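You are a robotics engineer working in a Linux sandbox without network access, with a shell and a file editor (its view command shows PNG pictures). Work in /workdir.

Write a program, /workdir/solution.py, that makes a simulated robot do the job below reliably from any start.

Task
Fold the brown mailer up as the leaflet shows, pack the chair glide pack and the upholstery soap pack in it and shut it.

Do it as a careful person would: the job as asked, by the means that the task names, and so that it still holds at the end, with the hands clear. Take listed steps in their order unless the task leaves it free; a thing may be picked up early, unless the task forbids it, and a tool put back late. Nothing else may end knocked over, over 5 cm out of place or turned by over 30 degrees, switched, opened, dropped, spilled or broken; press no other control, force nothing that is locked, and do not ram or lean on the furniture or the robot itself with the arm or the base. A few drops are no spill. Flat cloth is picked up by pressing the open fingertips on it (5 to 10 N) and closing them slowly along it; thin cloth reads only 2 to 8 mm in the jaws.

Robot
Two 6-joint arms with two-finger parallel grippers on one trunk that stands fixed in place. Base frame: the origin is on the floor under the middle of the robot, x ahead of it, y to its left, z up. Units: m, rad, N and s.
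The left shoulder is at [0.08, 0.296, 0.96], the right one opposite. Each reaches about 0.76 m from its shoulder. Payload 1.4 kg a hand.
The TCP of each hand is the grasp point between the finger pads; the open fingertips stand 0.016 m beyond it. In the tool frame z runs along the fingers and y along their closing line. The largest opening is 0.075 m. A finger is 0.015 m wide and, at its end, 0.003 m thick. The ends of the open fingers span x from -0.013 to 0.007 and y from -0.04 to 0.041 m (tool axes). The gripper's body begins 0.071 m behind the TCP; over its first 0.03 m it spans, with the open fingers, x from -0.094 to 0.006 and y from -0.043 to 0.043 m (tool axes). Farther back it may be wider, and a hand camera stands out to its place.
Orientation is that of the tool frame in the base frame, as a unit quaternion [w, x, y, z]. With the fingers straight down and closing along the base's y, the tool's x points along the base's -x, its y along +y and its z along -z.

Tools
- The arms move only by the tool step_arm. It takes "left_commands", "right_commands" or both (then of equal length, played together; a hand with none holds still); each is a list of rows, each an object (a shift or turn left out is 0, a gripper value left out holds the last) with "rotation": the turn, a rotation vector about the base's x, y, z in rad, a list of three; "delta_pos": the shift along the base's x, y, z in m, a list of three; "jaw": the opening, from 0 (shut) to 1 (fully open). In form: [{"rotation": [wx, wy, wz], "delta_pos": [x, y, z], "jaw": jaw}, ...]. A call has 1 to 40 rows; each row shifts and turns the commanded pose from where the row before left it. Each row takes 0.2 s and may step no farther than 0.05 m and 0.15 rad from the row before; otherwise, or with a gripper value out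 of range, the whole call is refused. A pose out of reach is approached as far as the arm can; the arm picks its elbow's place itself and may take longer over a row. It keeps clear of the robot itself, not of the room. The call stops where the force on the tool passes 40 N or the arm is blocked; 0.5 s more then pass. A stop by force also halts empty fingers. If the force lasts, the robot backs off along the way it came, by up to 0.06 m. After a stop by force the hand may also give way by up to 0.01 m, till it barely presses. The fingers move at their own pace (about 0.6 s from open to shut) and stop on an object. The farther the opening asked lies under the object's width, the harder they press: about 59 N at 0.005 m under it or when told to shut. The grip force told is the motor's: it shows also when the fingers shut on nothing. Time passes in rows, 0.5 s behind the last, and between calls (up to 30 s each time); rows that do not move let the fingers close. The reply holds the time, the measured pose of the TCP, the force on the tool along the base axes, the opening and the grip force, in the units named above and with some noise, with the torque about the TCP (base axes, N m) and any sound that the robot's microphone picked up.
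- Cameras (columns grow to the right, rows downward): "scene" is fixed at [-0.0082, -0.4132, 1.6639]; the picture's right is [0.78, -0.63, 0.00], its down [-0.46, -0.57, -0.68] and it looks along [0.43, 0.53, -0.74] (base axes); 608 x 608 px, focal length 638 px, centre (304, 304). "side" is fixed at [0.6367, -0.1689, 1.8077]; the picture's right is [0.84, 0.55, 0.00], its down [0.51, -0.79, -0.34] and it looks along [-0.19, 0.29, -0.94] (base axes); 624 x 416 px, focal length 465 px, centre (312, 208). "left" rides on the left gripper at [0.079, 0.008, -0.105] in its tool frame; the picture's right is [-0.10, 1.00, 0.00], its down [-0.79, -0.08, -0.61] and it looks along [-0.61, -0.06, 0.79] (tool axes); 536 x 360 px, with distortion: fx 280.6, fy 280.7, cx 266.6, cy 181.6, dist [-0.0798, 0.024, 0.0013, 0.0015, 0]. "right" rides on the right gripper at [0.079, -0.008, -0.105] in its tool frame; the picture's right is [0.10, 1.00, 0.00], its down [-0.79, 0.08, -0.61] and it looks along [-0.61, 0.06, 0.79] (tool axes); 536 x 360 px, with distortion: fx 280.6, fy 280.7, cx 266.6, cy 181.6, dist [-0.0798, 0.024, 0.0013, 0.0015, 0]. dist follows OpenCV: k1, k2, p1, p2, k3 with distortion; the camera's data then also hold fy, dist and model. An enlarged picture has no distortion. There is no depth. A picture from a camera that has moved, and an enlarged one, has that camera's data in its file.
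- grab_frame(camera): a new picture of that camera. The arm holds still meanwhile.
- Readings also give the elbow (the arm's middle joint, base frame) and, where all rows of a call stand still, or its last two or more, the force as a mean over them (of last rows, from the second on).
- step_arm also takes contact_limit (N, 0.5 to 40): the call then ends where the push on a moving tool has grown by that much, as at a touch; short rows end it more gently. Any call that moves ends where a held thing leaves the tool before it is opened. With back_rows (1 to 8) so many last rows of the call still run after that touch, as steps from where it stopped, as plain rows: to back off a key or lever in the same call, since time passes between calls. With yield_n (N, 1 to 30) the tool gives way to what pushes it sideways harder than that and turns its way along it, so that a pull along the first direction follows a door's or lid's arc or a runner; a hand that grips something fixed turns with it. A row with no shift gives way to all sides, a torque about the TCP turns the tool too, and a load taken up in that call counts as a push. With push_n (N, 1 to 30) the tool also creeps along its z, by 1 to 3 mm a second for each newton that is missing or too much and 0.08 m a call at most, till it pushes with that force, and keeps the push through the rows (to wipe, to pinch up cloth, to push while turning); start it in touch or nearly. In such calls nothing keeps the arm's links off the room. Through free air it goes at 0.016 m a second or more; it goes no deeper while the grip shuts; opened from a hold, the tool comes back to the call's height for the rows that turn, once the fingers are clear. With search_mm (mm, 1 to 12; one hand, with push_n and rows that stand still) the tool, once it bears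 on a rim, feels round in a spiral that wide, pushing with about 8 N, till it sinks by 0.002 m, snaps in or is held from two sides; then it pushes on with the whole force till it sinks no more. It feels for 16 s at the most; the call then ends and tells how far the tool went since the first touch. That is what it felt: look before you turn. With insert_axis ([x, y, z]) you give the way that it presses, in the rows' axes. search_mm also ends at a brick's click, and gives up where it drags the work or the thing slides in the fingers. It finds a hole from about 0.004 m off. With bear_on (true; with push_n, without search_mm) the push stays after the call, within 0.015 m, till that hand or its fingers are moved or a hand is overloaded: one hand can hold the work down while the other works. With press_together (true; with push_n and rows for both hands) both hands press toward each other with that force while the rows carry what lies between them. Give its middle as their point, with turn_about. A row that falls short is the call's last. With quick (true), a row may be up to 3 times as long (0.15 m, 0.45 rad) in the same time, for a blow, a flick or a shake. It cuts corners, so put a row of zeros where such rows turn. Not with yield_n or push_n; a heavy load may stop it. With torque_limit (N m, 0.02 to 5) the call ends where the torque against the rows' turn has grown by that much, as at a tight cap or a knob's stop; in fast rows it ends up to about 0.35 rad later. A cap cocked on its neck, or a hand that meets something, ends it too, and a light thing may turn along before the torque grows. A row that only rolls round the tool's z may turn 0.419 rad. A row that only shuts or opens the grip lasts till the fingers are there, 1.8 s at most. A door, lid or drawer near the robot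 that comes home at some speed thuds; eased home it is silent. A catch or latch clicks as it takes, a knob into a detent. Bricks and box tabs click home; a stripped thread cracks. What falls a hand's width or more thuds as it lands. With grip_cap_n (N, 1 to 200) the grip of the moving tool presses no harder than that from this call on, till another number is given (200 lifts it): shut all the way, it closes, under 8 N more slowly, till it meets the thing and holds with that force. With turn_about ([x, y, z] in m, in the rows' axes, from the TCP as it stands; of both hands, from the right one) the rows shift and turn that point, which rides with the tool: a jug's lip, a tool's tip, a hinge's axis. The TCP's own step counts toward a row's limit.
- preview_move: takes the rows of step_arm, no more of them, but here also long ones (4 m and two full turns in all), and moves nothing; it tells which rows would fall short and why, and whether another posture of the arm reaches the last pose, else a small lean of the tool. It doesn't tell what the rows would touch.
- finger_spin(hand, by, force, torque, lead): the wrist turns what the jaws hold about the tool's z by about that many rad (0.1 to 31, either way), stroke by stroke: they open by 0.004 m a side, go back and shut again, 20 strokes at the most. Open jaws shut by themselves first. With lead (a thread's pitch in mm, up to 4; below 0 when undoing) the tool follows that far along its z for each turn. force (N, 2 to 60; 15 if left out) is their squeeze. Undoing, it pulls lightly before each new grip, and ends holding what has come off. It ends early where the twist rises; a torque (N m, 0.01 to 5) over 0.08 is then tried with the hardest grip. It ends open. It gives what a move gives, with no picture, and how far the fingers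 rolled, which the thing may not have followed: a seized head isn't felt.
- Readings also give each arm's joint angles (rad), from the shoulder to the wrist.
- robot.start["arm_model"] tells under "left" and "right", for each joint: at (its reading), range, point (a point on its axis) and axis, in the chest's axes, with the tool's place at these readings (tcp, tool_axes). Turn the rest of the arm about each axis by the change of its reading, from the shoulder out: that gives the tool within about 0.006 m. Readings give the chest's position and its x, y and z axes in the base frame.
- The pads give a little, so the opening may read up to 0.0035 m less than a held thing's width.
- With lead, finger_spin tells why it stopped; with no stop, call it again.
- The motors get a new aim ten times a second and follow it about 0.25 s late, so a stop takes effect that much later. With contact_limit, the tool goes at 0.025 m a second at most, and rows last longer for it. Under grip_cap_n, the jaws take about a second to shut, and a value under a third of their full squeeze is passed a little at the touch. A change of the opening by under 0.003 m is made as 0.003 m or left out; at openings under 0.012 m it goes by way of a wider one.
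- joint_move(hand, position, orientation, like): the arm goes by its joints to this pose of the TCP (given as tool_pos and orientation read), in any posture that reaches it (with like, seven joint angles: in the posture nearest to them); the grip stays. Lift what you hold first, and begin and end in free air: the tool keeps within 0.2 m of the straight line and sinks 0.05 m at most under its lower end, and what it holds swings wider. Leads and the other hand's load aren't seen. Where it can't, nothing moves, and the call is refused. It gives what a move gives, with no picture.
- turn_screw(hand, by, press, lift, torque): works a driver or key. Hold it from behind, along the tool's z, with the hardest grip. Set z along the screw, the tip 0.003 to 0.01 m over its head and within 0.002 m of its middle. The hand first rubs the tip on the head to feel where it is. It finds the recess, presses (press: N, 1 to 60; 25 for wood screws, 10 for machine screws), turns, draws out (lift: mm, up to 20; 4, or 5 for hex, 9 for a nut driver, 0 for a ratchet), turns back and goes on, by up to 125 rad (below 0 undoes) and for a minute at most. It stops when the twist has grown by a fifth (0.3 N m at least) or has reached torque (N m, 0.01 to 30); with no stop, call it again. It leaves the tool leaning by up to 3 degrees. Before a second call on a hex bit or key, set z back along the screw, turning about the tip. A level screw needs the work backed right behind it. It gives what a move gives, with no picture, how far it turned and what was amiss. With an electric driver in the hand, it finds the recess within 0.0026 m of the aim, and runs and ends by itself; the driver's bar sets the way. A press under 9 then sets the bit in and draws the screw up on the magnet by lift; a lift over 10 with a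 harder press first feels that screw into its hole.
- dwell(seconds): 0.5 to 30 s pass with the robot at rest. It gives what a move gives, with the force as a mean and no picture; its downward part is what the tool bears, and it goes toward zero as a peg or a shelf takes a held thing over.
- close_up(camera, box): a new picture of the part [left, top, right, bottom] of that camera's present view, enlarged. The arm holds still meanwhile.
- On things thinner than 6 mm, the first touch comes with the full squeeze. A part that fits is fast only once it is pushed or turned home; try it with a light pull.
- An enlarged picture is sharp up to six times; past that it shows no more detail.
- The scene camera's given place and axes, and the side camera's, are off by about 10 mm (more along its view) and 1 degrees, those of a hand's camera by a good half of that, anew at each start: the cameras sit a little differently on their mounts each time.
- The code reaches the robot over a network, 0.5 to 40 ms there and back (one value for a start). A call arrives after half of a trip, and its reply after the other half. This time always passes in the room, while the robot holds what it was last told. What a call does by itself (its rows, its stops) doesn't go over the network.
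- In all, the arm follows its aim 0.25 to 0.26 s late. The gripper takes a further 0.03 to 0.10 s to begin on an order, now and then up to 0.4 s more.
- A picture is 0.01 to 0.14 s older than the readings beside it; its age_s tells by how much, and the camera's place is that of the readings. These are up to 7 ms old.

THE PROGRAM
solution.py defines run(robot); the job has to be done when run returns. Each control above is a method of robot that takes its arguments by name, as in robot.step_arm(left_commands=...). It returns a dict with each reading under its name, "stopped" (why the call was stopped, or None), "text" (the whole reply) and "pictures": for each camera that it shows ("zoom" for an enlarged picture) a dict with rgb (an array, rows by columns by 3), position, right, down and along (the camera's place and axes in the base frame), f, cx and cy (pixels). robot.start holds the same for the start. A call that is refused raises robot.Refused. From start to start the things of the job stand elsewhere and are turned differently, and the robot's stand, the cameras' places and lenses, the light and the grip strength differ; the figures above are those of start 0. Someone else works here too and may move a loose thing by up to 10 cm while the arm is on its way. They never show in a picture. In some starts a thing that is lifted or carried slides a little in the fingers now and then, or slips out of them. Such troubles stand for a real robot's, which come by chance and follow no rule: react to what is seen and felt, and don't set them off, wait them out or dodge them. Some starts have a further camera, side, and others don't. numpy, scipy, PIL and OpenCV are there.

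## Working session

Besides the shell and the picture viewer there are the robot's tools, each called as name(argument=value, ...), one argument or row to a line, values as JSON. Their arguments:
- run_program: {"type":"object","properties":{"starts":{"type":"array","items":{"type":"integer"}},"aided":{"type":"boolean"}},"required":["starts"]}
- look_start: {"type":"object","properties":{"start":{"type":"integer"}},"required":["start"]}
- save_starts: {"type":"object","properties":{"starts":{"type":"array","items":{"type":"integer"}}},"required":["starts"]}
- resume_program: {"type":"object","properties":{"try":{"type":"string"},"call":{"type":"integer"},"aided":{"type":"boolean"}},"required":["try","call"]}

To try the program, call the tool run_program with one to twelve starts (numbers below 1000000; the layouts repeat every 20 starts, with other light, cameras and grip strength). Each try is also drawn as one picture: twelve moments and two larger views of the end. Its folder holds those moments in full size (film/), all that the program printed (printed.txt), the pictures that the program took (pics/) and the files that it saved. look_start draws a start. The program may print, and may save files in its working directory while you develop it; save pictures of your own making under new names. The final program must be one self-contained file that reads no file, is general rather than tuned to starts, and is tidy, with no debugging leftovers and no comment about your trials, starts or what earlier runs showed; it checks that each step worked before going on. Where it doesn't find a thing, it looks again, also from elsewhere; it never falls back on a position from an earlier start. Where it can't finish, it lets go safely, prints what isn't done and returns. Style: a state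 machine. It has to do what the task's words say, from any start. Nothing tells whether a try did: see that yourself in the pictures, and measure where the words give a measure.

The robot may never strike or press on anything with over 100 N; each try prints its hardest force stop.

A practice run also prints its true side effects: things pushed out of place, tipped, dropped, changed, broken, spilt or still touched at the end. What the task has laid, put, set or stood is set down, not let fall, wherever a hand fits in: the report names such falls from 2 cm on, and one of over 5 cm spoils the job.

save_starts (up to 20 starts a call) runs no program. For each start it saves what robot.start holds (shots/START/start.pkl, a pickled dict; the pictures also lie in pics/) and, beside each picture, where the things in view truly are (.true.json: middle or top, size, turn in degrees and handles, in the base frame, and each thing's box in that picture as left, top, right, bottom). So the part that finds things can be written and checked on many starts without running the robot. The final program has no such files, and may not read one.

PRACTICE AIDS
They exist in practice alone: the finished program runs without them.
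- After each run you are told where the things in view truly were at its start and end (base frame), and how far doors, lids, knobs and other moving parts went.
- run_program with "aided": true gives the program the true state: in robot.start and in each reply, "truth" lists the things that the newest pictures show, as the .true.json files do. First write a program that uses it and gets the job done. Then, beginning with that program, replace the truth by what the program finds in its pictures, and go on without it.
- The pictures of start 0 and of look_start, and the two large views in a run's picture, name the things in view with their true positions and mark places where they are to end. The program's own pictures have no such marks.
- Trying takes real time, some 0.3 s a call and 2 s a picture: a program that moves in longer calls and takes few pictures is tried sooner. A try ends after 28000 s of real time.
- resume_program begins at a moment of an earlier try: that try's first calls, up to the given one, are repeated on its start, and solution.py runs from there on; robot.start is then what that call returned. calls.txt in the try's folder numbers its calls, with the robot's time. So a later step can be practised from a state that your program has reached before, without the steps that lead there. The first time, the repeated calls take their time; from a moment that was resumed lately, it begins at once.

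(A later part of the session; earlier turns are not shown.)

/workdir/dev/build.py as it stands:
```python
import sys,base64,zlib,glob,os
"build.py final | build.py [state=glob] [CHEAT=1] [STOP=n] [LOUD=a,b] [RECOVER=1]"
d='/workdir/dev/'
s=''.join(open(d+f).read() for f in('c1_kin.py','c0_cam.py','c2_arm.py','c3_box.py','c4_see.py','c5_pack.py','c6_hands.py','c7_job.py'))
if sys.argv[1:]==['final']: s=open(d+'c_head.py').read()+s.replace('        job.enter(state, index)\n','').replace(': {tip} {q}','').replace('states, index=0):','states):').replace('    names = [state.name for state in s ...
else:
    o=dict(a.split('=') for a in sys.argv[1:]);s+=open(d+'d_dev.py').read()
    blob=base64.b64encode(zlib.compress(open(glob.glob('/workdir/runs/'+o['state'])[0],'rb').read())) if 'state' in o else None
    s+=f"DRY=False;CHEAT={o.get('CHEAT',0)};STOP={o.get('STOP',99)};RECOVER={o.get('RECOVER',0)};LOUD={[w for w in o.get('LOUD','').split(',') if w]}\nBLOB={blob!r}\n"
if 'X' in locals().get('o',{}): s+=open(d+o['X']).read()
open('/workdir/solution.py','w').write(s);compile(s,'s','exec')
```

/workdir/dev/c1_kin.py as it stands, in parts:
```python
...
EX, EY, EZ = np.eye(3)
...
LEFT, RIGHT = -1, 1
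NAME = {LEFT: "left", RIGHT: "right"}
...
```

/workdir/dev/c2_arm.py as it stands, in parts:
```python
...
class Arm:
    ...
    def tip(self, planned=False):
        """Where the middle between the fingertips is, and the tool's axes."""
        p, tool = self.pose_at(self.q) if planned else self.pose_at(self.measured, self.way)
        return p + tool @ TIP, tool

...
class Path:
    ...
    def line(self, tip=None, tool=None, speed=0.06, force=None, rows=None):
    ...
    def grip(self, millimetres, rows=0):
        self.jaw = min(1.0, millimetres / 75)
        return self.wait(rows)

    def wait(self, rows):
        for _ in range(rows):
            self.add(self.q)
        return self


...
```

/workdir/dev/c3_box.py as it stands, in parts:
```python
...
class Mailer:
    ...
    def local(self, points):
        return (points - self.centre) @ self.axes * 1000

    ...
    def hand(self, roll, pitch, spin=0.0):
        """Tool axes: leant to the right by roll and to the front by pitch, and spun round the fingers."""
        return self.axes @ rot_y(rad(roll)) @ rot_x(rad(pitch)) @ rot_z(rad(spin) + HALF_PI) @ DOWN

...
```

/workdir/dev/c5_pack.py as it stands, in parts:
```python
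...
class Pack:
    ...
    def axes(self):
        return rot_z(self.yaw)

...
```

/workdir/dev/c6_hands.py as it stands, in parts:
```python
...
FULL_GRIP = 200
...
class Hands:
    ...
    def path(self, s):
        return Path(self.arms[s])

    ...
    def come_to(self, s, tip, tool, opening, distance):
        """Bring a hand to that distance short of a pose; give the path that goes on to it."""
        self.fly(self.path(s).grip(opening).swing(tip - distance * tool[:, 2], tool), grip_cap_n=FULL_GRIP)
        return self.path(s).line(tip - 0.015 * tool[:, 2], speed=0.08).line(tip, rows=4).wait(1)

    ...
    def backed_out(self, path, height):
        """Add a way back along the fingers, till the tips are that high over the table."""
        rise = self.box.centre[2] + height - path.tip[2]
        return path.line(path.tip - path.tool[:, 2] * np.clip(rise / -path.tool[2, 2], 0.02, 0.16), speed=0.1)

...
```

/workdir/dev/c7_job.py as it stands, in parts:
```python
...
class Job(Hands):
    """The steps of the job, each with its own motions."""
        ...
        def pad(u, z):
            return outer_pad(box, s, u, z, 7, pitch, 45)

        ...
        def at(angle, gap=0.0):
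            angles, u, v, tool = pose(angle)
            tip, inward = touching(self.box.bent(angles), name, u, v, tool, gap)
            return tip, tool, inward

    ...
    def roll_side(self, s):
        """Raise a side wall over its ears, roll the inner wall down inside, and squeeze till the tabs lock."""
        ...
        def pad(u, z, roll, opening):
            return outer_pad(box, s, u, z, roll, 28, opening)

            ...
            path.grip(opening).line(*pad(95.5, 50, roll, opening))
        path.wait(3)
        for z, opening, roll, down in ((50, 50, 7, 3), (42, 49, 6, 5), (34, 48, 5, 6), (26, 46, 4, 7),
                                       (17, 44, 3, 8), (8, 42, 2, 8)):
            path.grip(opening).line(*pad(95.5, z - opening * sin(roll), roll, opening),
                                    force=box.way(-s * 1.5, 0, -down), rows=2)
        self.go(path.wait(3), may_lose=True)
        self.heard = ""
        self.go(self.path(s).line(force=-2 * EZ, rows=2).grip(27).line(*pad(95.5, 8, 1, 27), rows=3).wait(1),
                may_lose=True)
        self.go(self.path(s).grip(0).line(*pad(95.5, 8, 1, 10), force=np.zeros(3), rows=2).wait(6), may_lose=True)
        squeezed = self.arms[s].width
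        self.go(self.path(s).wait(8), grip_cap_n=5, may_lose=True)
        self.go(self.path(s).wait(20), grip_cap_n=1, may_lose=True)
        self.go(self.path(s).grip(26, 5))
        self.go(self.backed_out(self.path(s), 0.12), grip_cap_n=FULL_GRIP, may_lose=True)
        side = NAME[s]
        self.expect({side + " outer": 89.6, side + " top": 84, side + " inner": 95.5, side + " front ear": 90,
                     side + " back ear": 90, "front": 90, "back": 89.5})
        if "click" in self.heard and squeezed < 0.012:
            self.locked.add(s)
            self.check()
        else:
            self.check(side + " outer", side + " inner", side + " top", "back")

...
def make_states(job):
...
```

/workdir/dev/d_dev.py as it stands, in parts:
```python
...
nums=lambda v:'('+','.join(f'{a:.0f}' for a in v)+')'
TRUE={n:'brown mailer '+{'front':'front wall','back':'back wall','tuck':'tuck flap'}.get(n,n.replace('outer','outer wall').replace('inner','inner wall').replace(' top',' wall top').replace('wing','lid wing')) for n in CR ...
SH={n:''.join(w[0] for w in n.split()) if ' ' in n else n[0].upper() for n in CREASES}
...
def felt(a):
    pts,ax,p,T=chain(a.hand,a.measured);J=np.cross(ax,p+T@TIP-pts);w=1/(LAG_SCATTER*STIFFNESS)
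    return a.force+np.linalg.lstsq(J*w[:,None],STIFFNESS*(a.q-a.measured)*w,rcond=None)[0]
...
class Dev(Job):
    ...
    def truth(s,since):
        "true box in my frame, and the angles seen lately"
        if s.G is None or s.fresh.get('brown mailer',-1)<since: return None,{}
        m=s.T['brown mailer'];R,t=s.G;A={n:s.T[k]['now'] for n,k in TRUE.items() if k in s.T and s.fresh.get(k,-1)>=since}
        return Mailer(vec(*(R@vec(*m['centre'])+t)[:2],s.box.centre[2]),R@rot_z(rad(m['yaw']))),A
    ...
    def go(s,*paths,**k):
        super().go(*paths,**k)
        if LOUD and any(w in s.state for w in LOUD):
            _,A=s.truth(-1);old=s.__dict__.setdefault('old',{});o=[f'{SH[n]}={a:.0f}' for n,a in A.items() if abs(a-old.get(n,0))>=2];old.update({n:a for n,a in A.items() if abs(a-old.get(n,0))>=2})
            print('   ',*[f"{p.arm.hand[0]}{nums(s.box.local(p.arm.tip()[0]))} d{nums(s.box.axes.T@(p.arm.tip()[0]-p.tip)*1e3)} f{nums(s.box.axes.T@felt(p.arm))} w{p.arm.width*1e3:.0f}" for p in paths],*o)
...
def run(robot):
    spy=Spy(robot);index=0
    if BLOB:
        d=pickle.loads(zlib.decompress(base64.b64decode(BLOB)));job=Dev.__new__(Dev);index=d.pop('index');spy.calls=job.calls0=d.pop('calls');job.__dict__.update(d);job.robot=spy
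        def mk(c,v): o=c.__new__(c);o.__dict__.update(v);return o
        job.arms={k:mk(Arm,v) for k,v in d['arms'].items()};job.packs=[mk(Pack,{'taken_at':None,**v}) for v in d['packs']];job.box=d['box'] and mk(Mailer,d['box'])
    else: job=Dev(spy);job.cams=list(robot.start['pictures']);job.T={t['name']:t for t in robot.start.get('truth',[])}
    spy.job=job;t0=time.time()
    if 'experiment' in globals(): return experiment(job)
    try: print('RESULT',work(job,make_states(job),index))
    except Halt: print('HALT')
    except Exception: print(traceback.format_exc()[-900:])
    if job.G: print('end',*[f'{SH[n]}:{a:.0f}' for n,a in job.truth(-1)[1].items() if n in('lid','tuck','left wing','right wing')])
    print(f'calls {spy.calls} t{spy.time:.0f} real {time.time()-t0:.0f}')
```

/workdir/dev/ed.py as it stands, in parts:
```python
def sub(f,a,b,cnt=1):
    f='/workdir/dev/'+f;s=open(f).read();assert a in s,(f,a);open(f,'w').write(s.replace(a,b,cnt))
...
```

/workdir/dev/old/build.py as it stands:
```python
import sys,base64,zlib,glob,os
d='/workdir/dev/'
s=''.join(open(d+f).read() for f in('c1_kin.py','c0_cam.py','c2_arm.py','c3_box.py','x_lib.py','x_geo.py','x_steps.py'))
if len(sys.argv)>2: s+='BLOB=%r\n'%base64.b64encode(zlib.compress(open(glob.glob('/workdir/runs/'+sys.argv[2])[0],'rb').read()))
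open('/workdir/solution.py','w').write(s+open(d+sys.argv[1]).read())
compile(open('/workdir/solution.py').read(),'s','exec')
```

View /workdir/v/a.png

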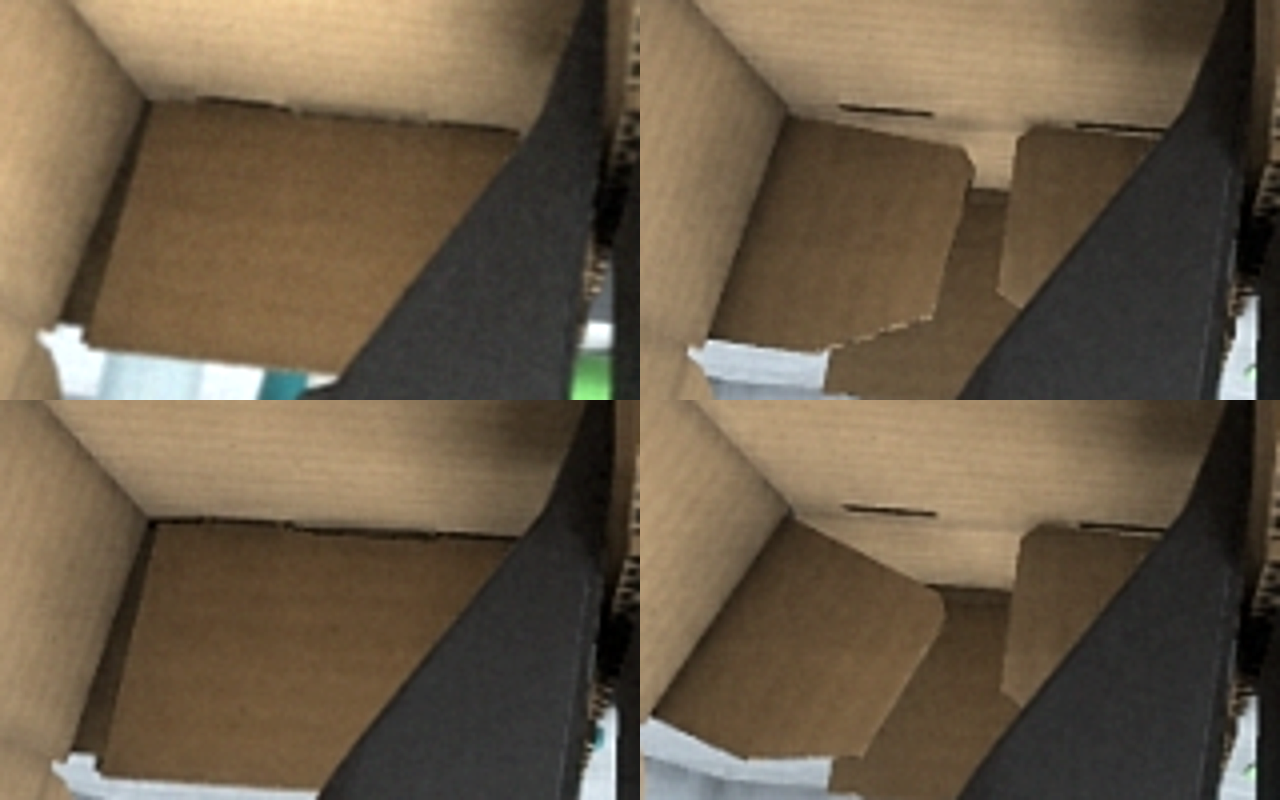

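```bash
cd /workdir/dev; cat > x1.py <<'E'
def experiment(job):
    s=LEFT;job.state='lock';go=Job.go
    def loud(*paths,**k):
        go(job,*paths,**k)
        for cam in ('right',): job.robot.grab_frame(camera=cam)
        A=job.truth(job.robot.calls)[1];a=job.arms[s]
        print(nums(job.box.local(a.tip()[0])),'f',nums(job.box.axes.T@felt(a)),'w%.1f'%(a.width*1e3),{SH[n]:A[n] for n in('left outer','left top','left inner','back','front') if n in A})
    job.go=loud
    job.roll_side(s)
E
python3 build.py state='088_start28/209.state' X=x1.py; grep -h -B12 -A3 click ../runs/056_start9/printed.txt | cut -c1-200 | head -50
```

```text
tipped l (-54,-57,30) d(-2,-1,-3) f(0,-0,-1) box[0. 0. 7.] y0 t3
under r (124,-0,34) d(-2,-0,4) f(0,-0,0) box[-1.  -0.1  7. ] y0 t3
wall50 r (101,2,64) d(0,2,-0) f(-1,-1,3) l (-53,-58,26) d(-3,-2,-3) f(-0,-0,-8) ro=47
wall90 r (69,2,78) d(-0,2,2) f(-1,-1,1) l (-53,-58,26) d(-3,-3,-3) f(-0,-0,-8) ro=89
level r (67,3,56) d(-4,3,2) f(-1,-1,1) box[-2.   0.9  1. ] y0 t0 ro=91
down r (73,-8,4) d(-2,-8,-3) f(-1,1,-7) box[-2.   0.9  1. ] y0 t0 rfe=95 rbe=94 ri=51
w 0.0412
low r (78,-4,7) d(-4,-4,-1) f(1,1,-2) box[-3.   0.8  1. ] y1 t0 rfe=90 rbe=90 ro=89 ri=64
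squeeze r (88,-3,8) d(-3,-3,-0) f(-0,1,-1) box[-3.   0.8  2. ] y1 t0 ri=110
w 0.0087
ease r (87,-3,8) d(-3,-3,-0) f(0,1,-1) box[-3.   0.8  1. ] y1 t0 ri=107
eased r (88,-3,7) d(-2,-3,-1) f(0,1,-0) box[-3.   0.8  1. ] y1 t0 ri=100
   !! heard: click, click
   ! heard click, click
open r (89,-1,8) d(-1,-1,-0) f(0,0,-0) box[-3.   0.8  1. ] y1 t0 ri=96
free r (93,-59,119) d(0,1,-1) f(0,-0,-1) box[-3.   0.8  1. ] y1 t0
let go l (-82,-51,89) d(2,4,-2) f(-1,-1,1) box[-3.   0.8  1. ] y1 t0
```

resume_program(
  try="088_start28",
  call=209,
  aided=true,
)

```text
start 28: the program ran to its end; ended at 742 s after 26 calls; force stops 0; side effects: mailer front is still touched; picture: runs/090_start28/film.png
truly, at the start (base frame, m): brown mailer middle [0.298, 0.15, 0.741], turned -83.0 degrees; chair glide pack middle [0.54, -0.163, 0.749], turned 112.0 degrees; brown mailer inside top [0.302, 0.15, 0.743], turned -83.0 degrees; upholstery soap pack middle [0.444, -0.12, 0.749], turned 74.0 degrees; brown mailer left back ear middle [0.37, 0.274, 0.741], turned to 0.0 degrees (shut 90.0, open 0.0); brown mailer left outer wall middle [0.283, 0.274, 0.741], turned to -0.0 degrees (shut 90.0, open 0.0); brown mailer back wall middle [0.385, 0.16, 0.741], turned to -0.0 degrees (shut 90.0, open 0.0); brown mailer left wall top middle [0.279, 0.308, 0.741], turned to 0.0 degrees (shut 90.0, open 0.0); brown mailer left inner wall middle [0.275, 0.342, 0.741], turned to 0.0 degrees (shut 90.0, open 0.0); brown mailer left front ear middle [0.198, 0.254, 0.741], turned to -0.0 degrees (shut 90.0, open 0.0); brown mailer left lid wing middle [0.459, 0.275, 0.741], turned to 0.0 degrees (shut 90.0, open 0.0); brown mailer front wall middle [0.211, 0.139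, 0.741], turned to 0.0 degrees (shut 90.0, open 0.0); brown mailer lid middle [0.471, 0.17, 0.741], turned to -0.0 degrees (shut 90.0, open 0.0); brown mailer right back ear middle [0.397, 0.046, 0.741], turned to 0.0 degrees (shut 90.0, open 0.0); teal lint roller middle [0.4, 0.455, 0.832], turned -90.0 degrees; brown mailer right outer wall middle [0.312, 0.025, 0.741], turned to -0.0 degrees (shut 90.0, open 0.0)
truly, at the end (base frame, m): brown mailer middle [0.434, 0.07, 0.741], turned -91.0 degrees; chair glide pack middle [0.54, -0.163, 0.749], turned 112.0 degrees; brown mailer inside top [0.438, 0.07, 0.743], turned -91.0 degrees; upholstery soap pack middle [0.447, -0.139, 0.749], turned 78.0 degrees; brown mailer right front ear middle [0.376, -0.044, 0.772], turned to 1.0 degrees (shut 90.0, open 0.0); brown mailer front wall middle [0.378, 0.071, 0.773], turned to 90.5 degrees (shut 90.0, open 0.0); brown mailer right outer wall middle [0.431, -0.055, 0.742], turned to 1.2 degrees (shut 90.0, open 0.0); brown mailer right wall top middle [0.43, -0.088, 0.746], turned to 56.6 degrees (shut 90.0, open 0.0); brown mailer right back ear middle [0.49, -0.046, 0.772], turned to -1.2 degrees (shut 90.0, open 0.0); brown mailer back wall middle [0.492, 0.069, 0.773], turned to 87.9 degrees (shut 90.0, open 0.0); brown mailer right inner wall middle [0.43, -0.106, 0.775], turned to 0.9 degrees (shut 90.0, open 0.0); brown mailer left lid wing middle [0.496, 0.174, 0.86], turned to 0.0 degrees (shut 90.0, open 0.0); brown mailer left wall top middle [0.436, 0.16, 0.805], turned to 81.9 degrees (shut 90.0, open 0.0); brown mailer right lid wing middle [0.492, -0.037, 0.86], turned to -0.8 degrees (shut 90.0, open 0.0); brown mailer lid middle [0.494, 0.069, 0.859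], turned to 0.8 degrees (shut 90.0, open 0.0); brown mailer left front ear middle [0.405, 0.161, 0.771], turned to 89.5 degrees (shut 90.0, open 0.0)
truly, parts that move: brown mailer left back ear turns from 90 (shut) to 0 (open) degrees: 0 at the start, -9 to 156.6 on the way, 89.5 at the end; brown mailer left outer wall turns from 90 (shut) to 0 (open) degrees: -0 at the start, -0.2 to 90 on the way, 89.6 at the end; brown mailer back wall turns from 90 (shut) to 0 (open) degrees: -0 at the start, -2.3 to 140.5 on the way, 87.9 at the end; brown mailer left wall top turns from 90 (shut) to 0 (open) degrees: 0 at the start, 0 to 156.6 on the way, 81.9 at the end; brown mailer left inner wall turns from 90 (shut) to 0 (open) degrees: 0 at the start, 0 to 110.6 on the way, 97.4 at the end; brown mailer left front ear turns from 90 (shut) to 0 (open) degrees: -0 at the start, -0 to 162 on the way, 89.5 at the end; brown mailer left lid wing turns from 90 (shut) to 0 (open) degrees: 0 at the start, 0 to 0 on the way, 0 at the end; brown mailer front wall turns from 90 (shut) to 0 (open) degrees: 0 at the start, 0 to 90.5 on the way, 90.5 at the end
(-181,-43,89) f (0,1,-0) w74.6 {'lo': -0.0, 'lt': 94.0, 'li': 6.1, 'B': 82.3, 'F': 89.7}
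(-180,-44,89) f (0,1,-0) w74.6 {'lo': -0.0, 'lt': 94.0, 'li': 6.1, 'B': 82.3, 'F': 89.4}
(-126,-2,34) f (1,0,-0) w74.6 {'lo': -0.0, 'lt': 94.0, 'li': 6.1, 'F': 89.5}
(-70,-0,77) f (3,0,-0) w74.8 {'lo': 88.6, 'lt': 85.4, 'li': 5.9, 'B': 82.1, 'F': 90.4}
(-74,-6,5) f (1,1,-8) w43.6 {'lo': 88.9, 'lt': 90.2, 'li': 59.7, 'B': 83.8, 'F': 90.4}
(-80,-2,8) f (-0,1,-3) w27.3 {'lo': 89.1, 'lt': 92.2, 'li': 70.8, 'B': 84.3, 'F': 90.4}
(-89,-1,9) f (0,1,-1) w8.6 {'lo': 90.0, 'lt': 69.5, 'li': 110.6, 'B': 82.5, 'F': 90.4}
(-89,-2,9) f (0,1,-1) w9.0 {'lo': 89.9, 'lt': 71.5, 'li': 108.6, 'B': 82.6, 'F': 90.4}
(-89,-1,8) f (0,1,-1) w9.2 {'lo': 89.8, 'lt': 76.9, 'li': 103.3, 'B': 83.0, 'F': 90.4}
  heard click, click
(-89,-1,9) f (0,1,-1) w26.4 {'lo': 89.6, 'lt': 81.9, 'li': 97.4, 'B': 87.8, 'F': 90.5}
(-91,-56,121) f (-0,-1,1) w26.4 {'lo': 89.6, 'lt': 81.9, 'li': 97.4, 'B': 87.9, 'F': 90.5}
(-196,-21,135) f (0,0,-0) w0.0 {'lt': 81.9, 'B': 87.9, 'F': 90.5}
  look42 252/314 moved(2,2)y-1.2  | err(0,1)y-0.1
```

```bash
cd /workdir/dev; cat ed.py; python3 - <<'E'
from ed import sub
sub('c7_job.py','''        self.go(self.path(s).line(force=-2 * EZ, rows=2).grip(27).line(*pad(95.5, 8, 1, 27), rows=3).wait(1),
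                may_lose=True)
        self.go(self.path(s).grip(0).line(*pad(95.5, 8, 1, 10), force=np.zeros(3), rows=2).wait(6), may_lose=True)
        squeezed = self.arms[s].width
        self.go(self.path(s).wait(8), grip_cap_n=5, may_lose=True)
        self.go(self.path(s).wait(20), grip_cap_n=1, may_lose=True)
        self.go(self.path(s).grip(26, 5))
''','''        self.go(self.path(s).line(force=-2 * EZ, rows=2).grip(27).line(*pad(95.5, 15, 1, 27), rows=3).wait(1),
                may_lose=True)
        self.go(self.path(s).grip(0).line(*pad(95.5, 15, 1, 10), force=np.zeros(3), rows=2).wait(6), may_lose=True)
        squeezed = self.arms[s].width
        # The pad's friction draws the inner wall down, so that its tabs sink into the slots.
        self.go(self.path(s).wait(3).line(*pad(95.5, 4, 1, 10), force=-14 * EZ, rows=6).wait(3),
                grip_cap_n=5, may_lose=True)
        self.go(self.path(s).line(force=-5 * EZ, rows=3).wait(12).line(force=np.zeros(3), rows=3),
                grip_cap_n=1, may_lose=True)
        self.go(self.path(s).grip(26, 5), may_lose=True)
''')
E
python3 build.py state='088_start30/196.state' X=x1.py
```

```text
def sub(f,a,b,cnt=1):
    f='/workdir/dev/'+f;s=open(f).read();assert a in s,(f,a);open(f,'w').write(s.replace(a,b,cnt))
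def between(f,a,b,new):
    f='/workdir/dev/'+f;s=open(f).read();i=s.index(a);j=s.index(b,i+1) if b else len(s);open(f,'w').write(s[:i]+new+s[j:])
```

resume_program(
  try="088_start30",
  call=196,
  aided=true,
)

```text
start 30: the program ran to its end; ended at 671 s after 27 calls; force stops 0; side effects: mailer front is still touched; picture: runs/091_start30/film.png
truly, at the start (base frame, m): brown mailer middle [0.357, 0.26, 0.741], turned -91.0 degrees; chair glide pack middle [0.608, -0.143, 0.749], turned 125.0 degrees; brown mailer inside top [0.361, 0.26, 0.743], turned -91.0 degrees; upholstery soap pack middle [0.599, -0.032, 0.749], turned 128.0 degrees; brown mailer front wall middle [0.269, 0.261, 0.741], turned to 0.0 degrees (shut 90.0, open 0.0); brown mailer left front ear middle [0.271, 0.376, 0.741], turned to -0.0 degrees (shut 90.0, open 0.0); brown mailer right front ear middle [0.269, 0.146, 0.741], turned to -0.0 degrees (shut 90.0, open 0.0); brown mailer left outer wall middle [0.358, 0.385, 0.741], turned to -0.0 degrees (shut 90.0, open 0.0); brown mailer right outer wall middle [0.355, 0.135, 0.741], turned to -0.0 degrees (shut 90.0, open 0.0); brown mailer back wall middle [0.445, 0.259, 0.741], turned to -0.0 degrees (shut 90.0, open 0.0); brown mailer left wall top middle [0.358, 0.42, 0.741], turned to 0.0 degrees (shut 90.0, open 0.0); brown mailer right wall top middle [0.355, 0.1, 0.741], turned to 0.0 degrees (shut 90.0, open 0.0); brown mailer left back ear middle [0.444, 0.374, 0.741], turned to 0.0 degrees (shut 90.0, open 0.0); brown mailer right back ear middle [0.442, 0.144, 0.741], turned to 0.0 degrees (shut 90.0, open 0.0); brown mailer left inner wall middle [0.359, 0.454, 0.741], turned to 0.0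 degrees (shut 90.0, open 0.0); brown mailer right inner wall middle [0.355, 0.066, 0.741], turned to 0.0 degrees (shut 90.0, open 0.0)
truly, at the end (base frame, m): brown mailer middle [0.451, 0.202, 0.742], turned -89.0 degrees; chair glide pack middle [0.608, -0.143, 0.749], turned 125.0 degrees; brown mailer inside top [0.455, 0.202, 0.744], turned -89.0 degrees; upholstery soap pack middle [0.599, -0.032, 0.749], turned 128.0 degrees; brown mailer right front ear middle [0.397, 0.085, 0.773], turned to 0.9 degrees (shut 90.0, open 0.0); brown mailer front wall middle [0.393, 0.2, 0.774], turned to 85.9 degrees (shut 90.0, open 0.0); brown mailer right outer wall middle [0.455, 0.077, 0.743], turned to 0.5 degrees (shut 90.0, open 0.0); brown mailer right wall top middle [0.456, 0.044, 0.746], turned to 58.2 degrees (shut 90.0, open 0.0); brown mailer right inner wall middle [0.456, 0.026, 0.776], turned to 0.8 degrees (shut 90.0, open 0.0); brown mailer right back ear middle [0.515, 0.088, 0.772], turned to -0.8 degrees (shut 90.0, open 0.0); brown mailer back wall middle [0.512, 0.203, 0.773], turned to 82.8 degrees (shut 90.0, open 0.0); brown mailer left wall top middle [0.45, 0.292, 0.806], turned to 76.7 degrees (shut 90.0, open 0.0); brown mailer left lid wing middle [0.521, 0.309, 0.859], turned to 0.0 degrees (shut 90.0, open 0.0); brown mailer right lid wing middle [0.526, 0.099, 0.859], turned to 0.0 degrees (shut 90.0, open 0.0); brown mailer left front ear middle [0.416, 0.291, 0.774], turned to 89.5 degrees (shut 90.0, open 0.0); brown mailer lid middle [0.524, 0.204, 0.859], turned to 0.2 degrees (shut 90.0, open 0.0)
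truly, parts that move: brown mailer front wall turns from 90 (shut) to 0 (open) degrees: 0 at the start, 0 to 88 on the way, 85.9 at the end; brown mailer left front ear turns from 90 (shut) to 0 (open) degrees: -0 at the start, -0 to 90.6 on the way, 89.5 at the end; brown mailer right front ear turns from 90 (shut) to 0 (open) degrees: -0 at the start, -0 to 0.9 on the way, 0.9 at the end; brown mailer left outer wall turns from 90 (shut) to 0 (open) degrees: -0 at the start, -0 to 90 on the way, 89.7 at the end; brown mailer right outer wall turns from 90 (shut) to 0 (open) degrees: -0 at the start, -0 to 1.9 on the way, 0.5 at the end; brown mailer back wall turns from 90 (shut) to 0 (open) degrees: -0 at the start, -0 to 82.8 on the way, 82.8 at the end; brown mailer left wall top turns from 90 (shut) to 0 (open) degrees: 0 at the start, 0 to 76.7 on the way, 76.7 at the end; brown mailer right wall top turns from 90 (shut) to 0 (open) degrees: 0 at the start, 0 to 58.2 on the way, 58.2 at the end
(-182,-42,87) f (-0,0,0) w75.0 {'lo': 89.8, 'lt': 69.6, 'li': 108.8, 'B': 82.5, 'F': 87.9}
(-182,-42,87) f (-0,0,0) w75.0 {'lo': 89.8, 'lt': 69.6, 'li': 108.6, 'B': 82.5, 'F': 82.3}
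(-135,5,33) f (2,1,-1) w75.0 {'lo': 89.8, 'lt': 69.6, 'li': 108.5, 'B': 82.5, 'F': 82.2}
(-70,-1,76) f (2,0,0) w75.0 {'lo': 84.5, 'lt': 52.8, 'li': 58.8, 'B': 80.2, 'F': 82.8}
(-68,-23,5) f (0,5,-15) w42.2 {'lo': 88.2, 'lt': 66.1, 'li': 82.8, 'B': 80.9, 'F': 87.2}
  stop stopped in row 6 (left hand): the held thing left the tool; the commanded pose is now the 
(-79,-14,9) f (-0,2,-2) w27.0 {'lo': 89.1, 'lt': 69.7, 'li': 96.0, 'B': 81.3, 'F': 87.0}
(-87,-11,9) f (0,2,0) w8.4 {'lo': 90.0, 'lt': 69.3, 'li': 110.8, 'B': 82.0, 'F': 86.9}
(-86,-13,5) f (-1,4,-21) w9.3 {'lo': 89.9, 'lt': 72.7, 'li': 107.4, 'B': 82.6, 'F': 86.6}
(-86,-11,6) f (-1,4,-7) w9.3 {'lo': 89.8, 'lt': 72.9, 'li': 107.3, 'B': 82.7, 'F': 86.5}
(-92,-11,6) f (0,4,-7) w26.4 {'lo': 89.8, 'lt': 74.2, 'li': 105.8, 'B': 82.8, 'F': 86.4}
(-94,-56,123) f (-0,-1,-2) w26.4 {'lo': 89.7, 'lt': 75.8, 'li': 103.3, 'B': 82.8, 'F': 86.2}
(-195,-20,136) f (0,-0,-0) w0.0 {'lt': 76.7, 'B': 82.8, 'F': 85.9}
  look40 299/367 moved(6,9)y-0.5 B=82 lo=84 lt=93 li=95 | err(2,1)y0.3 tilt1 B:83 rfe:1 lt:77
```

```bash
cd /workdir/dev; python3 - <<'E'
from ed import sub
sub('c7_job.py','''        self.go(self.backed_out(self.path(s), 0.12), grip_cap_n=FULL_GRIP, may_lose=True)
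        side = NAME[s]
''','''        self.go(self.backed_out(self.path(s), 0.12), grip_cap_n=FULL_GRIP, may_lose=True)
        if "click" not in self.heard and squeezed < 0.012:
            top, tool = box.at(s * 88, 0, 67), box.hand(s * 20, 20)
            path = self.come_to(s, top + 0.012 * EZ, tool, 0, 0.03).line(top, rows=4).line(force=-14 * EZ, rows=3)
            self.go(path.wait(5).line(force=np.zeros(3), rows=2).line(top + 0.05 * EZ))
        side = NAME[s]
''')
E
python3 build.py state='088_start30/196.state' X=x1.py
```

```text
(no output)
```

resume_program(
  try="088_start30",
  call=196,
  aided=true,
)

```text
start 30: the program ran to its end; ended at 677 s after 30 calls; force stops 0; side effects: mailer front is still touched; picture: runs/092_start30/film.png
truly, at the start (base frame, m): brown mailer middle [0.357, 0.26, 0.741], turned -91.0 degrees; chair glide pack middle [0.608, -0.143, 0.749], turned 125.0 degrees; brown mailer inside top [0.361, 0.26, 0.743], turned -91.0 degrees; upholstery soap pack middle [0.599, -0.032, 0.749], turned 128.0 degrees; brown mailer front wall middle [0.269, 0.261, 0.741], turned to 0.0 degrees (shut 90.0, open 0.0); brown mailer left front ear middle [0.271, 0.376, 0.741], turned to -0.0 degrees (shut 90.0, open 0.0); brown mailer right front ear middle [0.269, 0.146, 0.741], turned to -0.0 degrees (shut 90.0, open 0.0); brown mailer left outer wall middle [0.358, 0.385, 0.741], turned to -0.0 degrees (shut 90.0, open 0.0); brown mailer right outer wall middle [0.355, 0.135, 0.741], turned to -0.0 degrees (shut 90.0, open 0.0); brown mailer back wall middle [0.445, 0.259, 0.741], turned to -0.0 degrees (shut 90.0, open 0.0); brown mailer left wall top middle [0.358, 0.42, 0.741], turned to 0.0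 degrees (shut 90.0, open 0.0); brown mailer right wall top middle [0.355, 0.1, 0.741], turned to 0.0 degrees (shut 90.0, open 0.0); brown mailer left back ear middle [0.444, 0.374, 0.741], turned to 0.0 degrees (shut 90.0, open 0.0); brown mailer right back ear middle [0.442, 0.144, 0.741], turned to 0.0 degrees (shut 90.0, open 0.0); brown mailer left inner wall middle [0.359, 0.454, 0.741], turned to 0.0 degrees (shut 90.0, open 0.0); brown mailer right inner wall middle [0.355, 0.066, 0.741], turned to 0.0 degrees (shut 90.0, open 0.0)
truly, at the end (base frame, m): brown mailer middle [0.447, 0.204, 0.742], turned -88.0 degrees; chair glide pack middle [0.608, -0.143, 0.749], turned 125.0 degrees; brown mailer inside top [0.451, 0.204, 0.743], turned -88.0 degrees; upholstery soap pack middle [0.599, -0.032, 0.749], turned 128.0 degrees; brown mailer right front ear middle [0.393, 0.087, 0.772], turned to 0.9 degrees (shut 90.0, open 0.0); brown mailer front wall middle [0.389, 0.202, 0.773], turned to 87.4 degrees (shut 90.0, open 0.0); brown mailer right outer wall middle [0.451, 0.079, 0.742], turned to 0.4 degrees (shut 90.0, open 0.0); brown mailer right wall top middle [0.452, 0.046, 0.745], turned to 58.1 degrees (shut 90.0, open 0.0); brown mailer right inner wall middle [0.453, 0.028, 0.775], turned to 0.8 degrees (shut 90.0, open 0.0); brown mailer right back ear middle [0.509, 0.091, 0.772], turned to -0.8 degrees (shut 90.0, open 0.0); brown mailer back wall middle [0.505, 0.206, 0.773], turned to 87.6 degrees (shut 90.0, open 0.0); brown mailer left lid wing middle [0.505, 0.311, 0.86], turned to 0.0 degrees (shut 90.0, open 0.0); brown mailer left wall top middle [0.444, 0.294, 0.805], turned to 80.0 degrees (shut 90.0, open 0.0); brown mailer right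 lid wing middle [0.512, 0.101, 0.86], turned to 0.0 degrees (shut 90.0, open 0.0); brown mailer lid middle [0.508, 0.206, 0.859], turned to 0.3 degrees (shut 90.0, open 0.0); brown mailer left front ear middle [0.411, 0.293, 0.773], turned to 89.5 degrees (shut 90.0, open 0.0)
truly, parts that move: brown mailer front wall turns from 90 (shut) to 0 (open) degrees: 0 at the start, 0 to 88 on the way, 87.4 at the end; brown mailer left front ear turns from 90 (shut) to 0 (open) degrees: -0 at the start, -0 to 91.1 on the way, 89.5 at the end; brown mailer right front ear turns from 90 (shut) to 0 (open) degrees: -0 at the start, -0 to 0.9 on the way, 0.9 at the end; brown mailer left outer wall turns from 90 (shut) to 0 (open) degrees: -0 at the start, -0 to 89.9 on the way, 89.6 at the end; brown mailer right outer wall turns from 90 (shut) to 0 (open) degrees: -0 at the start, -0 to 1.7 on the way, 0.4 at the end; brown mailer back wall turns from 90 (shut) to 0 (open) degrees: -0 at the start, -0 to 87.6 on the way, 87.6 at the end; brown mailer left wall top turns from 90 (shut) to 0 (open) degrees: 0 at the start, 0 to 80 on the way, 80 at the end; brown mailer right wall top turns from 90 (shut) to 0 (open) degrees: 0 at the start, 0 to 58.2 on the way, 58.1 at the end
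(-182,-42,87) f (-0,0,0) w75.0 {'lo': 89.8, 'lt': 69.6, 'li': 108.8, 'B': 82.5, 'F': 87.9}
(-182,-42,87) f (-0,0,0) w75.0 {'lo': 89.8, 'lt': 69.6, 'li': 108.6, 'B': 82.5, 'F': 82.3}
(-134,4,32) f (2,1,-1) w75.0 {'lo': 89.8, 'lt': 69.6, 'li': 108.5, 'B': 82.5, 'F': 82.2}
(-69,-2,75) f (2,1,0) w75.0 {'lo': 85.1, 'lt': 52.9, 'li': 58.9, 'B': 80.4, 'F': 83.5}
(-69,-23,5) f (1,5,-15) w41.2 {'lo': 88.2, 'lt': 66.9, 'li': 83.3, 'B': 81.1, 'F': 87.6}
(-79,-16,7) f (-0,2,-2) w27.3 {'lo': 89.0, 'lt': 70.5, 'li': 95.2, 'B': 81.4, 'F': 87.3}
(-87,-15,8) f (0,2,-0) w8.4 {'lo': 89.9, 'lt': 69.6, 'li': 110.5, 'B': 82.0, 'F': 87.2}
(-87,-17,5) f (-0,5,-22) w9.3 {'lo': 89.8, 'lt': 73.2, 'li': 106.9, 'B': 82.6, 'F': 87.0}
(-87,-15,6) f (-0,5,-9) w9.3 {'lo': 89.8, 'lt': 73.5, 'li': 106.7, 'B': 82.8, 'F': 87.0}
(-94,-15,6) f (1,5,-9) w26.4 {'lo': 89.8, 'lt': 74.8, 'li': 105.3, 'B': 82.8, 'F': 87.0}
(-92,-55,122) f (0,-1,1) w26.4 {'lo': 89.7, 'lt': 76.2, 'li': 102.9, 'B': 82.8, 'F': 86.8}
(-99,-10,105) f (0,-0,0) w0.0 {'lo': 89.7, 'lt': 76.6, 'li': 102.6, 'F': 86.8}
  heard click, click
(-89,3,117) f (0,-1,0) w0.0 {'lo': 89.6, 'lt': 80.0, 'li': 99.2, 'F': 87.2}
(-194,-21,135) f (0,-0,-0) w0.0 {'lt': 80.0, 'B': 87.6, 'F': 87.4}
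  look40 305/349 moved(3,4)y-0.1 L=-3 | err(1,-0)y-0.2 rfe:1
```

```bash
cd /workdir/dev; cat > x1.py <<'E'
def experiment(job):
    st=make_states(job)[job.index0];job.state=st.name;go=Job.go
    s=LEFT if 'left' in st.name else RIGHT;N=NAME[s]
    def loud(*paths,**k):
        rows=[p.rows for p in paths];n=max(map(len,rows));step=5 if 'raise' in st.name and n>30 and paths[0].arm is job.arms[s] and any(np.any(r[2]) for r in rows[0]) else n
        for i in range(0,n,step):
            for p,r in zip(paths,rows): p.rows=r[i:i+step]
            go(job,*paths,**k)
            job.robot.grab_frame(camera='scene' if 'raise' in st.name else NAME[-s])
            A=job.truth(job.robot.calls)[1];a=job.arms[s];T=job.T
            print(nums(job.box.local(a.tip()[0])),'d',nums(job.box.axes.T@(a.tip()[0]-a.tip(True)[0])*1e3),'f',(job.box.axes.T@felt(a)).round(1),'w%.0f'%(a.width*1e3),*[f'{SH[n]}={A[n]:.0f}' for n in(N+' outer',N+' top',N+' inner') if n in A],'z',T['brown mailer']['centre'][2],T[TRUE[N+' top']]['centre'][2],T[TRUE[N+' inner']]['centre'][2],T['brown mailer']['tilt'])
    job.go=loud
    st.act()
E
python3 - <<'E'
from ed import sub
sub('d_dev.py',"index=d.pop('index');","index=job.index0=d.pop('index');")
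E
python3 build.py state='088_start28/63.state' X=x1.py
```

```text
(no output)
```

resume_program(
  try="088_start28",
  call=63,
  aided=true,
)

```text
start 28: the program ran to its end; ended at 220 s after 40 calls; force stops 0; side effects: none; picture: runs/093_start28/film.png
truly, at the start (base frame, m): brown mailer middle [0.298, 0.15, 0.741], turned -83.0 degrees; chair glide pack middle [0.54, -0.163, 0.749], turned 112.0 degrees; brown mailer inside top [0.302, 0.15, 0.743], turned -83.0 degrees; upholstery soap pack middle [0.444, -0.12, 0.749], turned 74.0 degrees; brown mailer left back ear middle [0.37, 0.274, 0.741], turned to 0.0 degrees (shut 90.0, open 0.0); brown mailer left outer wall middle [0.283, 0.274, 0.741], turned to -0.0 degrees (shut 90.0, open 0.0); brown mailer back wall middle [0.385, 0.16, 0.741], turned to -0.0 degrees (shut 90.0, open 0.0); brown mailer left wall top middle [0.279, 0.308, 0.741], turned to 0.0 degrees (shut 90.0, open 0.0); brown mailer left inner wall middle [0.275, 0.342, 0.741], turned to 0.0 degrees (shut 90.0, open 0.0); brown mailer left front ear middle [0.198, 0.254, 0.741], turned to -0.0 degrees (shut 90.0, open 0.0); brown mailer left lid wing middle [0.459, 0.275, 0.741], turned to 0.0 degrees (shut 90.0, open 0.0); brown mailer front wall middle [0.211, 0.139, 0.741], turned to 0.0 degrees (shut 90.0, open 0.0); brown mailer lid middle [0.471, 0.17, 0.741], turned to -0.0 degrees (shut 90.0, open 0.0); brown mailer right back ear middle [0.397, 0.046, 0.741], turned to 0.0 degrees (shut 90.0, open 0.0); teal lint roller middle [0.4, 0.455, 0.832], turned -90.0 degrees; brown mailer right outer wall middle [0.312, 0.025, 0.741], turned to -0.0 degrees (shut 90.0, open 0.0)
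truly, at the end (base frame, m): brown mailer middle [0.298, 0.137, 0.742], turned -89.0 degrees; chair glide pack middle [0.54, -0.163, 0.749], turned 112.0 degrees; brown mailer inside top [0.302, 0.137, 0.743], turned -89.0 degrees; upholstery soap pack middle [0.444, -0.12, 0.749], turned 74.0 degrees; brown mailer right inner wall middle [0.3, -0.057, 0.742], turned to -0.8 degrees (shut 90.0, open 0.0); brown mailer left inner wall middle [0.296, 0.331, 0.742], turned to -0.0 degrees (shut 90.0, open 0.0); brown mailer right wall top middle [0.3, -0.023, 0.742], turned to -0.7 degrees (shut 90.0, open 0.0); brown mailer left wall top middle [0.297, 0.297, 0.742], turned to -0.0 degrees (shut 90.0, open 0.0); teal lint roller middle [0.4, 0.455, 0.832], turned -90.0 degrees; brown mailer right outer wall middle [0.299, 0.012, 0.742], turned to 0.8 degrees (shut 90.0, open 0.0); brown mailer left outer wall middle [0.297, 0.262, 0.742], turned to 0.1 degrees (shut 90.0, open 0.0); brown mailer left back ear middle [0.384, 0.253, 0.742], turned to 0.0 degrees (shut 90.0, open 0.0); brown mailer right back ear middle [0.386, 0.023, 0.742], turned to 0.0 degrees (shut 90.0, open 0.0); brown mailer right front ear middle [0.213, 0.021, 0.742], turned to 0.0 degrees (shut 90.0, open 0.0); brown mailer left front ear middle [0.21, 0.251, 0.742], turned to 0.0 degrees (shut 90.0, open 0.0); brown mailer left lid wing middle [0.472, 0.244, 0.742], turned to 0.0 degrees (shut 90.0, open 0.0)
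truly, parts that move: brown mailer left back ear turns from 90 (shut) to 0 (open) degrees: 0 at the start, 0 to 0 on the way, 0 at the end; brown mailer left outer wall turns from 90 (shut) to 0 (open) degrees: -0 at the start, -0 to 0.1 on the way, 0.1 at the end; brown mailer back wall turns from 90 (shut) to 0 (open) degrees: -0 at the start, -0 to -0 on the way, 0 at the end; brown mailer left wall top turns from 90 (shut) to 0 (open) degrees: 0 at the start, 0 to 0 on the way, -0 at the end; brown mailer left inner wall turns from 90 (shut) to 0 (open) degrees: 0 at the start, 0 to 0 on the way, -0 at the end; brown mailer left front ear turns from 90 (shut) to 0 (open) degrees: -0 at the start, -0 to -0 on the way, 0 at the end; brown mailer left lid wing turns from 90 (shut) to 0 (open) degrees: 0 at the start, 0 to 0 on the way, 0 at the end; brown mailer front wall turns from 90 (shut) to 0 (open) degrees: 0 at the start, 0 to 0.1 on the way, 0.1 at the end
(195,31,136) d (-0,0,1) f [ 0.2 -0.1  0.4] w0 ro=0 rt=-0 ri=-0 z 0.742 0.742 0.742 0
(195,31,136) d (-0,0,1) f [ 0.2 -0.1  0.4] w0 ro=0 rt=-0 ri=-0 z 0.741 0.742 0.742 0
(207,-0,74) d (1,-0,1) f [-0.2  0.  -0. ] w45 ro=0 rt=-0 ri=-0 z 0.741 0.742 0.742 0
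(209,-2,22) d (2,-2,1) f [-0.5  0.4 -0.4] w45 ro=0 rt=-0 ri=-0 z 0.741 0.742 0.742 0
(209,-1,3) d (3,-1,-1) f [-0.1  0.1 -0.9] w45 ro=0 rt=-0 ri=-0 z 0.741 0.742 0.742 0
(200,0,3) d (-2,0,1) f [-3.5  0.  -1.4] w45 ro=0 rt=-0 ri=-0 z 0.741 0.741 0.741 0
(199,0,14) d (-0,0,-2) f [-3.8 -0.2  0.6] w45 ro=3 rt=2 ri=2 z 0.741 0.745 0.749 0
(192,1,43) d (-0,1,-0) f [-4.1 -0.2 -0.3] w45 ro=9 rt=9 ri=9 z 0.741 0.752 0.767 0
(181,0,55) d (-4,0,0) f [-4.3  0.  -0.4] w45 ro=1 rt=-1 ri=-1 z 0.741 0.742 0.742 0
(156,9,63) d (-24,9,6) f [-2.2 -0.2 -0.3] w45 ro=1 rt=-1 ri=-1 z 0.741 0.742 0.742 0
(147,9,63) d (-30,9,6) f [-2.2  0.  -0.2] w45 ro=1 rt=-1 ri=-1 z 0.741 0.742 0.742 0
(137,8,58) d (-24,8,6) f [-0.3 -0.3 -0.2] w45 ro=1 rt=-1 ri=-1 z 0.741 0.742 0.742 0
(105,4,42) d (-9,4,4) f [-0.1 -0.2 -0.5] w45 ro=1 rt=-1 ri=-1 z 0.741 0.742 0.742 0
(106,3,42) d (-8,3,3) f [-0.2 -0.2 -0.2] w45 ro=1 rt=-1 ri=-1 z 0.741 0.742 0.742 0
(106,3,42) d (-8,3,3) f [-0.2 -0.2 -0.2] w45 ro=1 rt=-1 ri=-1 z 0.741 0.742 0.742 0
(188,1,99) d (-4,1,-1) f [ 0.6 -0.2  0.4] w45 ro=1 rt=-1 ri=-1 z 0.741 0.742 0.742 0
(191,-2,100) d (-1,-2,-0) f [ 0.1  0.1 -0.3] w45 ro=1 rt=-1 ri=-1 z 0.742 0.742 0.742 0
(191,-2,100) d (-1,-2,0) f [ 0.1  0.1 -0.4] w45 ro=1 rt=-1 ri=-1 z 0.742 0.742 0.742 0
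(196,30,134) d (0,-0,-1) f [-0.3 -0.2  0.2] w0 ro=1 rt=-1 ri=-1 z 0.742 0.742 0.742 0
  look28 467/487 moved(-0,0)y0.1 rt=-0 | err(0,0)y-0.1 rt:-1
```

```bash
cd /workdir/dev; python3 build.py state='088_start30/165.state' X=x1.py
```

```text
(no output)
```

resume_program(
  try="088_start30",
  call=165,
  aided=true,
)

```text
start 30: the program ran to its end; ended at 587 s after 30 calls; force stops 0; side effects: mailer front is still touched; picture: runs/094_start30/film.png
truly, at the start (base frame, m): brown mailer middle [0.357, 0.26, 0.741], turned -91.0 degrees; chair glide pack middle [0.608, -0.143, 0.749], turned 125.0 degrees; brown mailer inside top [0.361, 0.26, 0.743], turned -91.0 degrees; upholstery soap pack middle [0.599, -0.032, 0.749], turned 128.0 degrees; brown mailer front wall middle [0.269, 0.261, 0.741], turned to 0.0 degrees (shut 90.0, open 0.0); brown mailer left front ear middle [0.271, 0.376, 0.741], turned to -0.0 degrees (shut 90.0, open 0.0); brown mailer right front ear middle [0.269, 0.146, 0.741], turned to -0.0 degrees (shut 90.0, open 0.0); brown mailer left outer wall middle [0.358, 0.385, 0.741], turned to -0.0 degrees (shut 90.0, open 0.0); brown mailer right outer wall middle [0.355, 0.135, 0.741], turned to -0.0 degrees (shut 90.0, open 0.0); brown mailer back wall middle [0.445, 0.259, 0.741], turned to -0.0 degrees (shut 90.0, open 0.0); brown mailer left wall top middle [0.358, 0.42, 0.741], turned to 0.0 degrees (shut 90.0, open 0.0); brown mailer right wall top middle [0.355, 0.1, 0.741], turned to 0.0 degrees (shut 90.0, open 0.0); brown mailer left back ear middle [0.444, 0.374, 0.741], turned to 0.0 degrees (shut 90.0, open 0.0); brown mailer right back ear middle [0.442, 0.144, 0.741], turned to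 0.0 degrees (shut 90.0, open 0.0); brown mailer left inner wall middle [0.359, 0.454, 0.741], turned to 0.0 degrees (shut 90.0, open 0.0); brown mailer right inner wall middle [0.355, 0.066, 0.741], turned to 0.0 degrees (shut 90.0, open 0.0)
truly, at the end (base frame, m): brown mailer middle [0.443, 0.208, 0.741], turned -89.0 degrees; chair glide pack middle [0.608, -0.143, 0.749], turned 125.0 degrees; brown mailer inside top [0.447, 0.208, 0.743], turned -89.0 degrees; upholstery soap pack middle [0.599, -0.032, 0.749], turned 128.0 degrees; brown mailer right front ear middle [0.388, 0.092, 0.772], turned to 1.0 degrees (shut 90.0, open 0.0); brown mailer front wall middle [0.385, 0.207, 0.773], turned to 88.4 degrees (shut 90.0, open 0.0); brown mailer right outer wall middle [0.445, 0.083, 0.742], turned to 0.8 degrees (shut 90.0, open 0.0); brown mailer right wall top middle [0.445, 0.05, 0.745], turned to 58.2 degrees (shut 90.0, open 0.0); brown mailer left inner wall middle [0.44, 0.358, 0.782], turned to 44.1 degrees (shut 90.0, open 0.0); brown mailer right inner wall middle [0.446, 0.033, 0.775], turned to 0.8 degrees (shut 90.0, open 0.0); brown mailer right back ear middle [0.507, 0.094, 0.771], turned to -0.9 degrees (shut 90.0, open 0.0); brown mailer back wall middle [0.505, 0.209, 0.773], turned to 80.2 degrees (shut 90.0, open 0.0); brown mailer left lid wing middle [0.517, 0.314, 0.858], turned to 0.0 degrees (shut 90.0, open 0.0); brown mailer left wall top middle [0.44, 0.366, 0.749], turned to 59.0 degrees (shut 90.0, open 0.0); brown mailer left front ear middle [0.409, 0.298, 0.772], turned to 87.6 degrees (shut 90.0, open 0.0); brown mailer right lid wing middle [0.52, 0.104, 0.858], turned to 0.0 degrees (shut 90.0, open 0.0)
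truly, parts that move: brown mailer front wall turns from 90 (shut) to 0 (open) degrees: 0 at the start, 0 to 89.4 on the way, 88.4 at the end; brown mailer left front ear turns from 90 (shut) to 0 (open) degrees: -0 at the start, -0 to 168.2 on the way, 87.6 at the end; brown mailer right front ear turns from 90 (shut) to 0 (open) degrees: -0 at the start, -0 to 1.4 on the way, 1 at the end; brown mailer left outer wall turns from 90 (shut) to 0 (open) degrees: -0 at the start, -9.1 to 8 on the way, 4.1 at the end; brown mailer right outer wall turns from 90 (shut) to 0 (open) degrees: -0 at the start, -0 to 2.5 on the way, 0.8 at the end; brown mailer back wall turns from 90 (shut) to 0 (open) degrees: -0 at the start, -0.6 to 140.2 on the way, 80.2 at the end; brown mailer left wall top turns from 90 (shut) to 0 (open) degrees: 0 at the start, 0 to 101.1 on the way, 59 at the end; brown mailer right wall top turns from 90 (shut) to 0 (open) degrees: 0 at the start, 0 to 112.9 on the way, 58.2 at the end
(-180,-43,86) d (1,-1,-2) f [-0.3  0.   0.1] w74 lo=0 lt=59 li=44 z 0.741 0.745 0.778 0
(-181,-43,87) d (1,-1,-1) f [ 0.3  0.2 -0.4] w74 lo=0 lt=59 li=44 z 0.746 0.756 0.789 3
(-133,-2,35) d (-8,-2,3) f [ 3.6  3.  -3.2] w74 lo=-9 lt=52 li=44 z 0.745 0.744 0.777 2
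(-65,-1,78) d (4,-1,2) f [ 0.4 -0.9  0.2] w74 lo=8 lt=82 li=58 z 0.741 0.754 0.774 0
(-69,-18,7) d (5,-18,-1) f [  0.9   5.  -15. ] w41 lo=1 lt=59 li=44 z 0.741 0.746 0.779 0
(-81,-12,9) d (1,-12,-7) f [ 0.3  1.3 -1.4] w27 lo=4 lt=59 li=44 z 0.741 0.749 0.781 0
(-87,-12,9) d (3,-12,-7) f [0.4 1.2 0.7] w2 lo=4 lt=59 li=44 z 0.741 0.749 0.781 0
(-87,-12,5) d (4,-12,1) f [  0.    4.4 -20.8] w3 lo=4 lt=59 li=44 z 0.741 0.749 0.781 0
(-87,-10,7) d (3,-10,3) f [-0.1  4.6 -7.6] w3 lo=4 lt=59 li=44 z 0.741 0.749 0.781 0
(-82,-6,8) d (8,-6,4) f [-1.2  3.6 -6.3] w26 lo=0 lt=59 li=44 z 0.741 0.745 0.778 0
(-88,-56,123) d (5,6,3) f [-1.  -0.8 -0.6] w26 lo=4 li=44 z 0.741 0.745 0.782 0
(-97,-9,107) d (1,1,2) f [ 0.1  0.2 -0.4] w0 lo=4 lt=59 li=44 z 0.741 0.749 0.782 0
(-91,4,117) d (-3,4,-0) f [ 0.5 -0.5  1. ] w0 lo=4 li=44 z 0.741 0.749 0.782 0
(-193,-20,136) d (2,0,1) f [-0.  -0.1 -0. ] w0 lt=59 li=44 z 0.741 0.749 0.782 0
  look38 337/384 moved(6,5)y-1.6 B=80 lo=0 lt=58 li=84 | err(2,-1)y-0.4 B:80 rfe:1 lt:59 li:44
```

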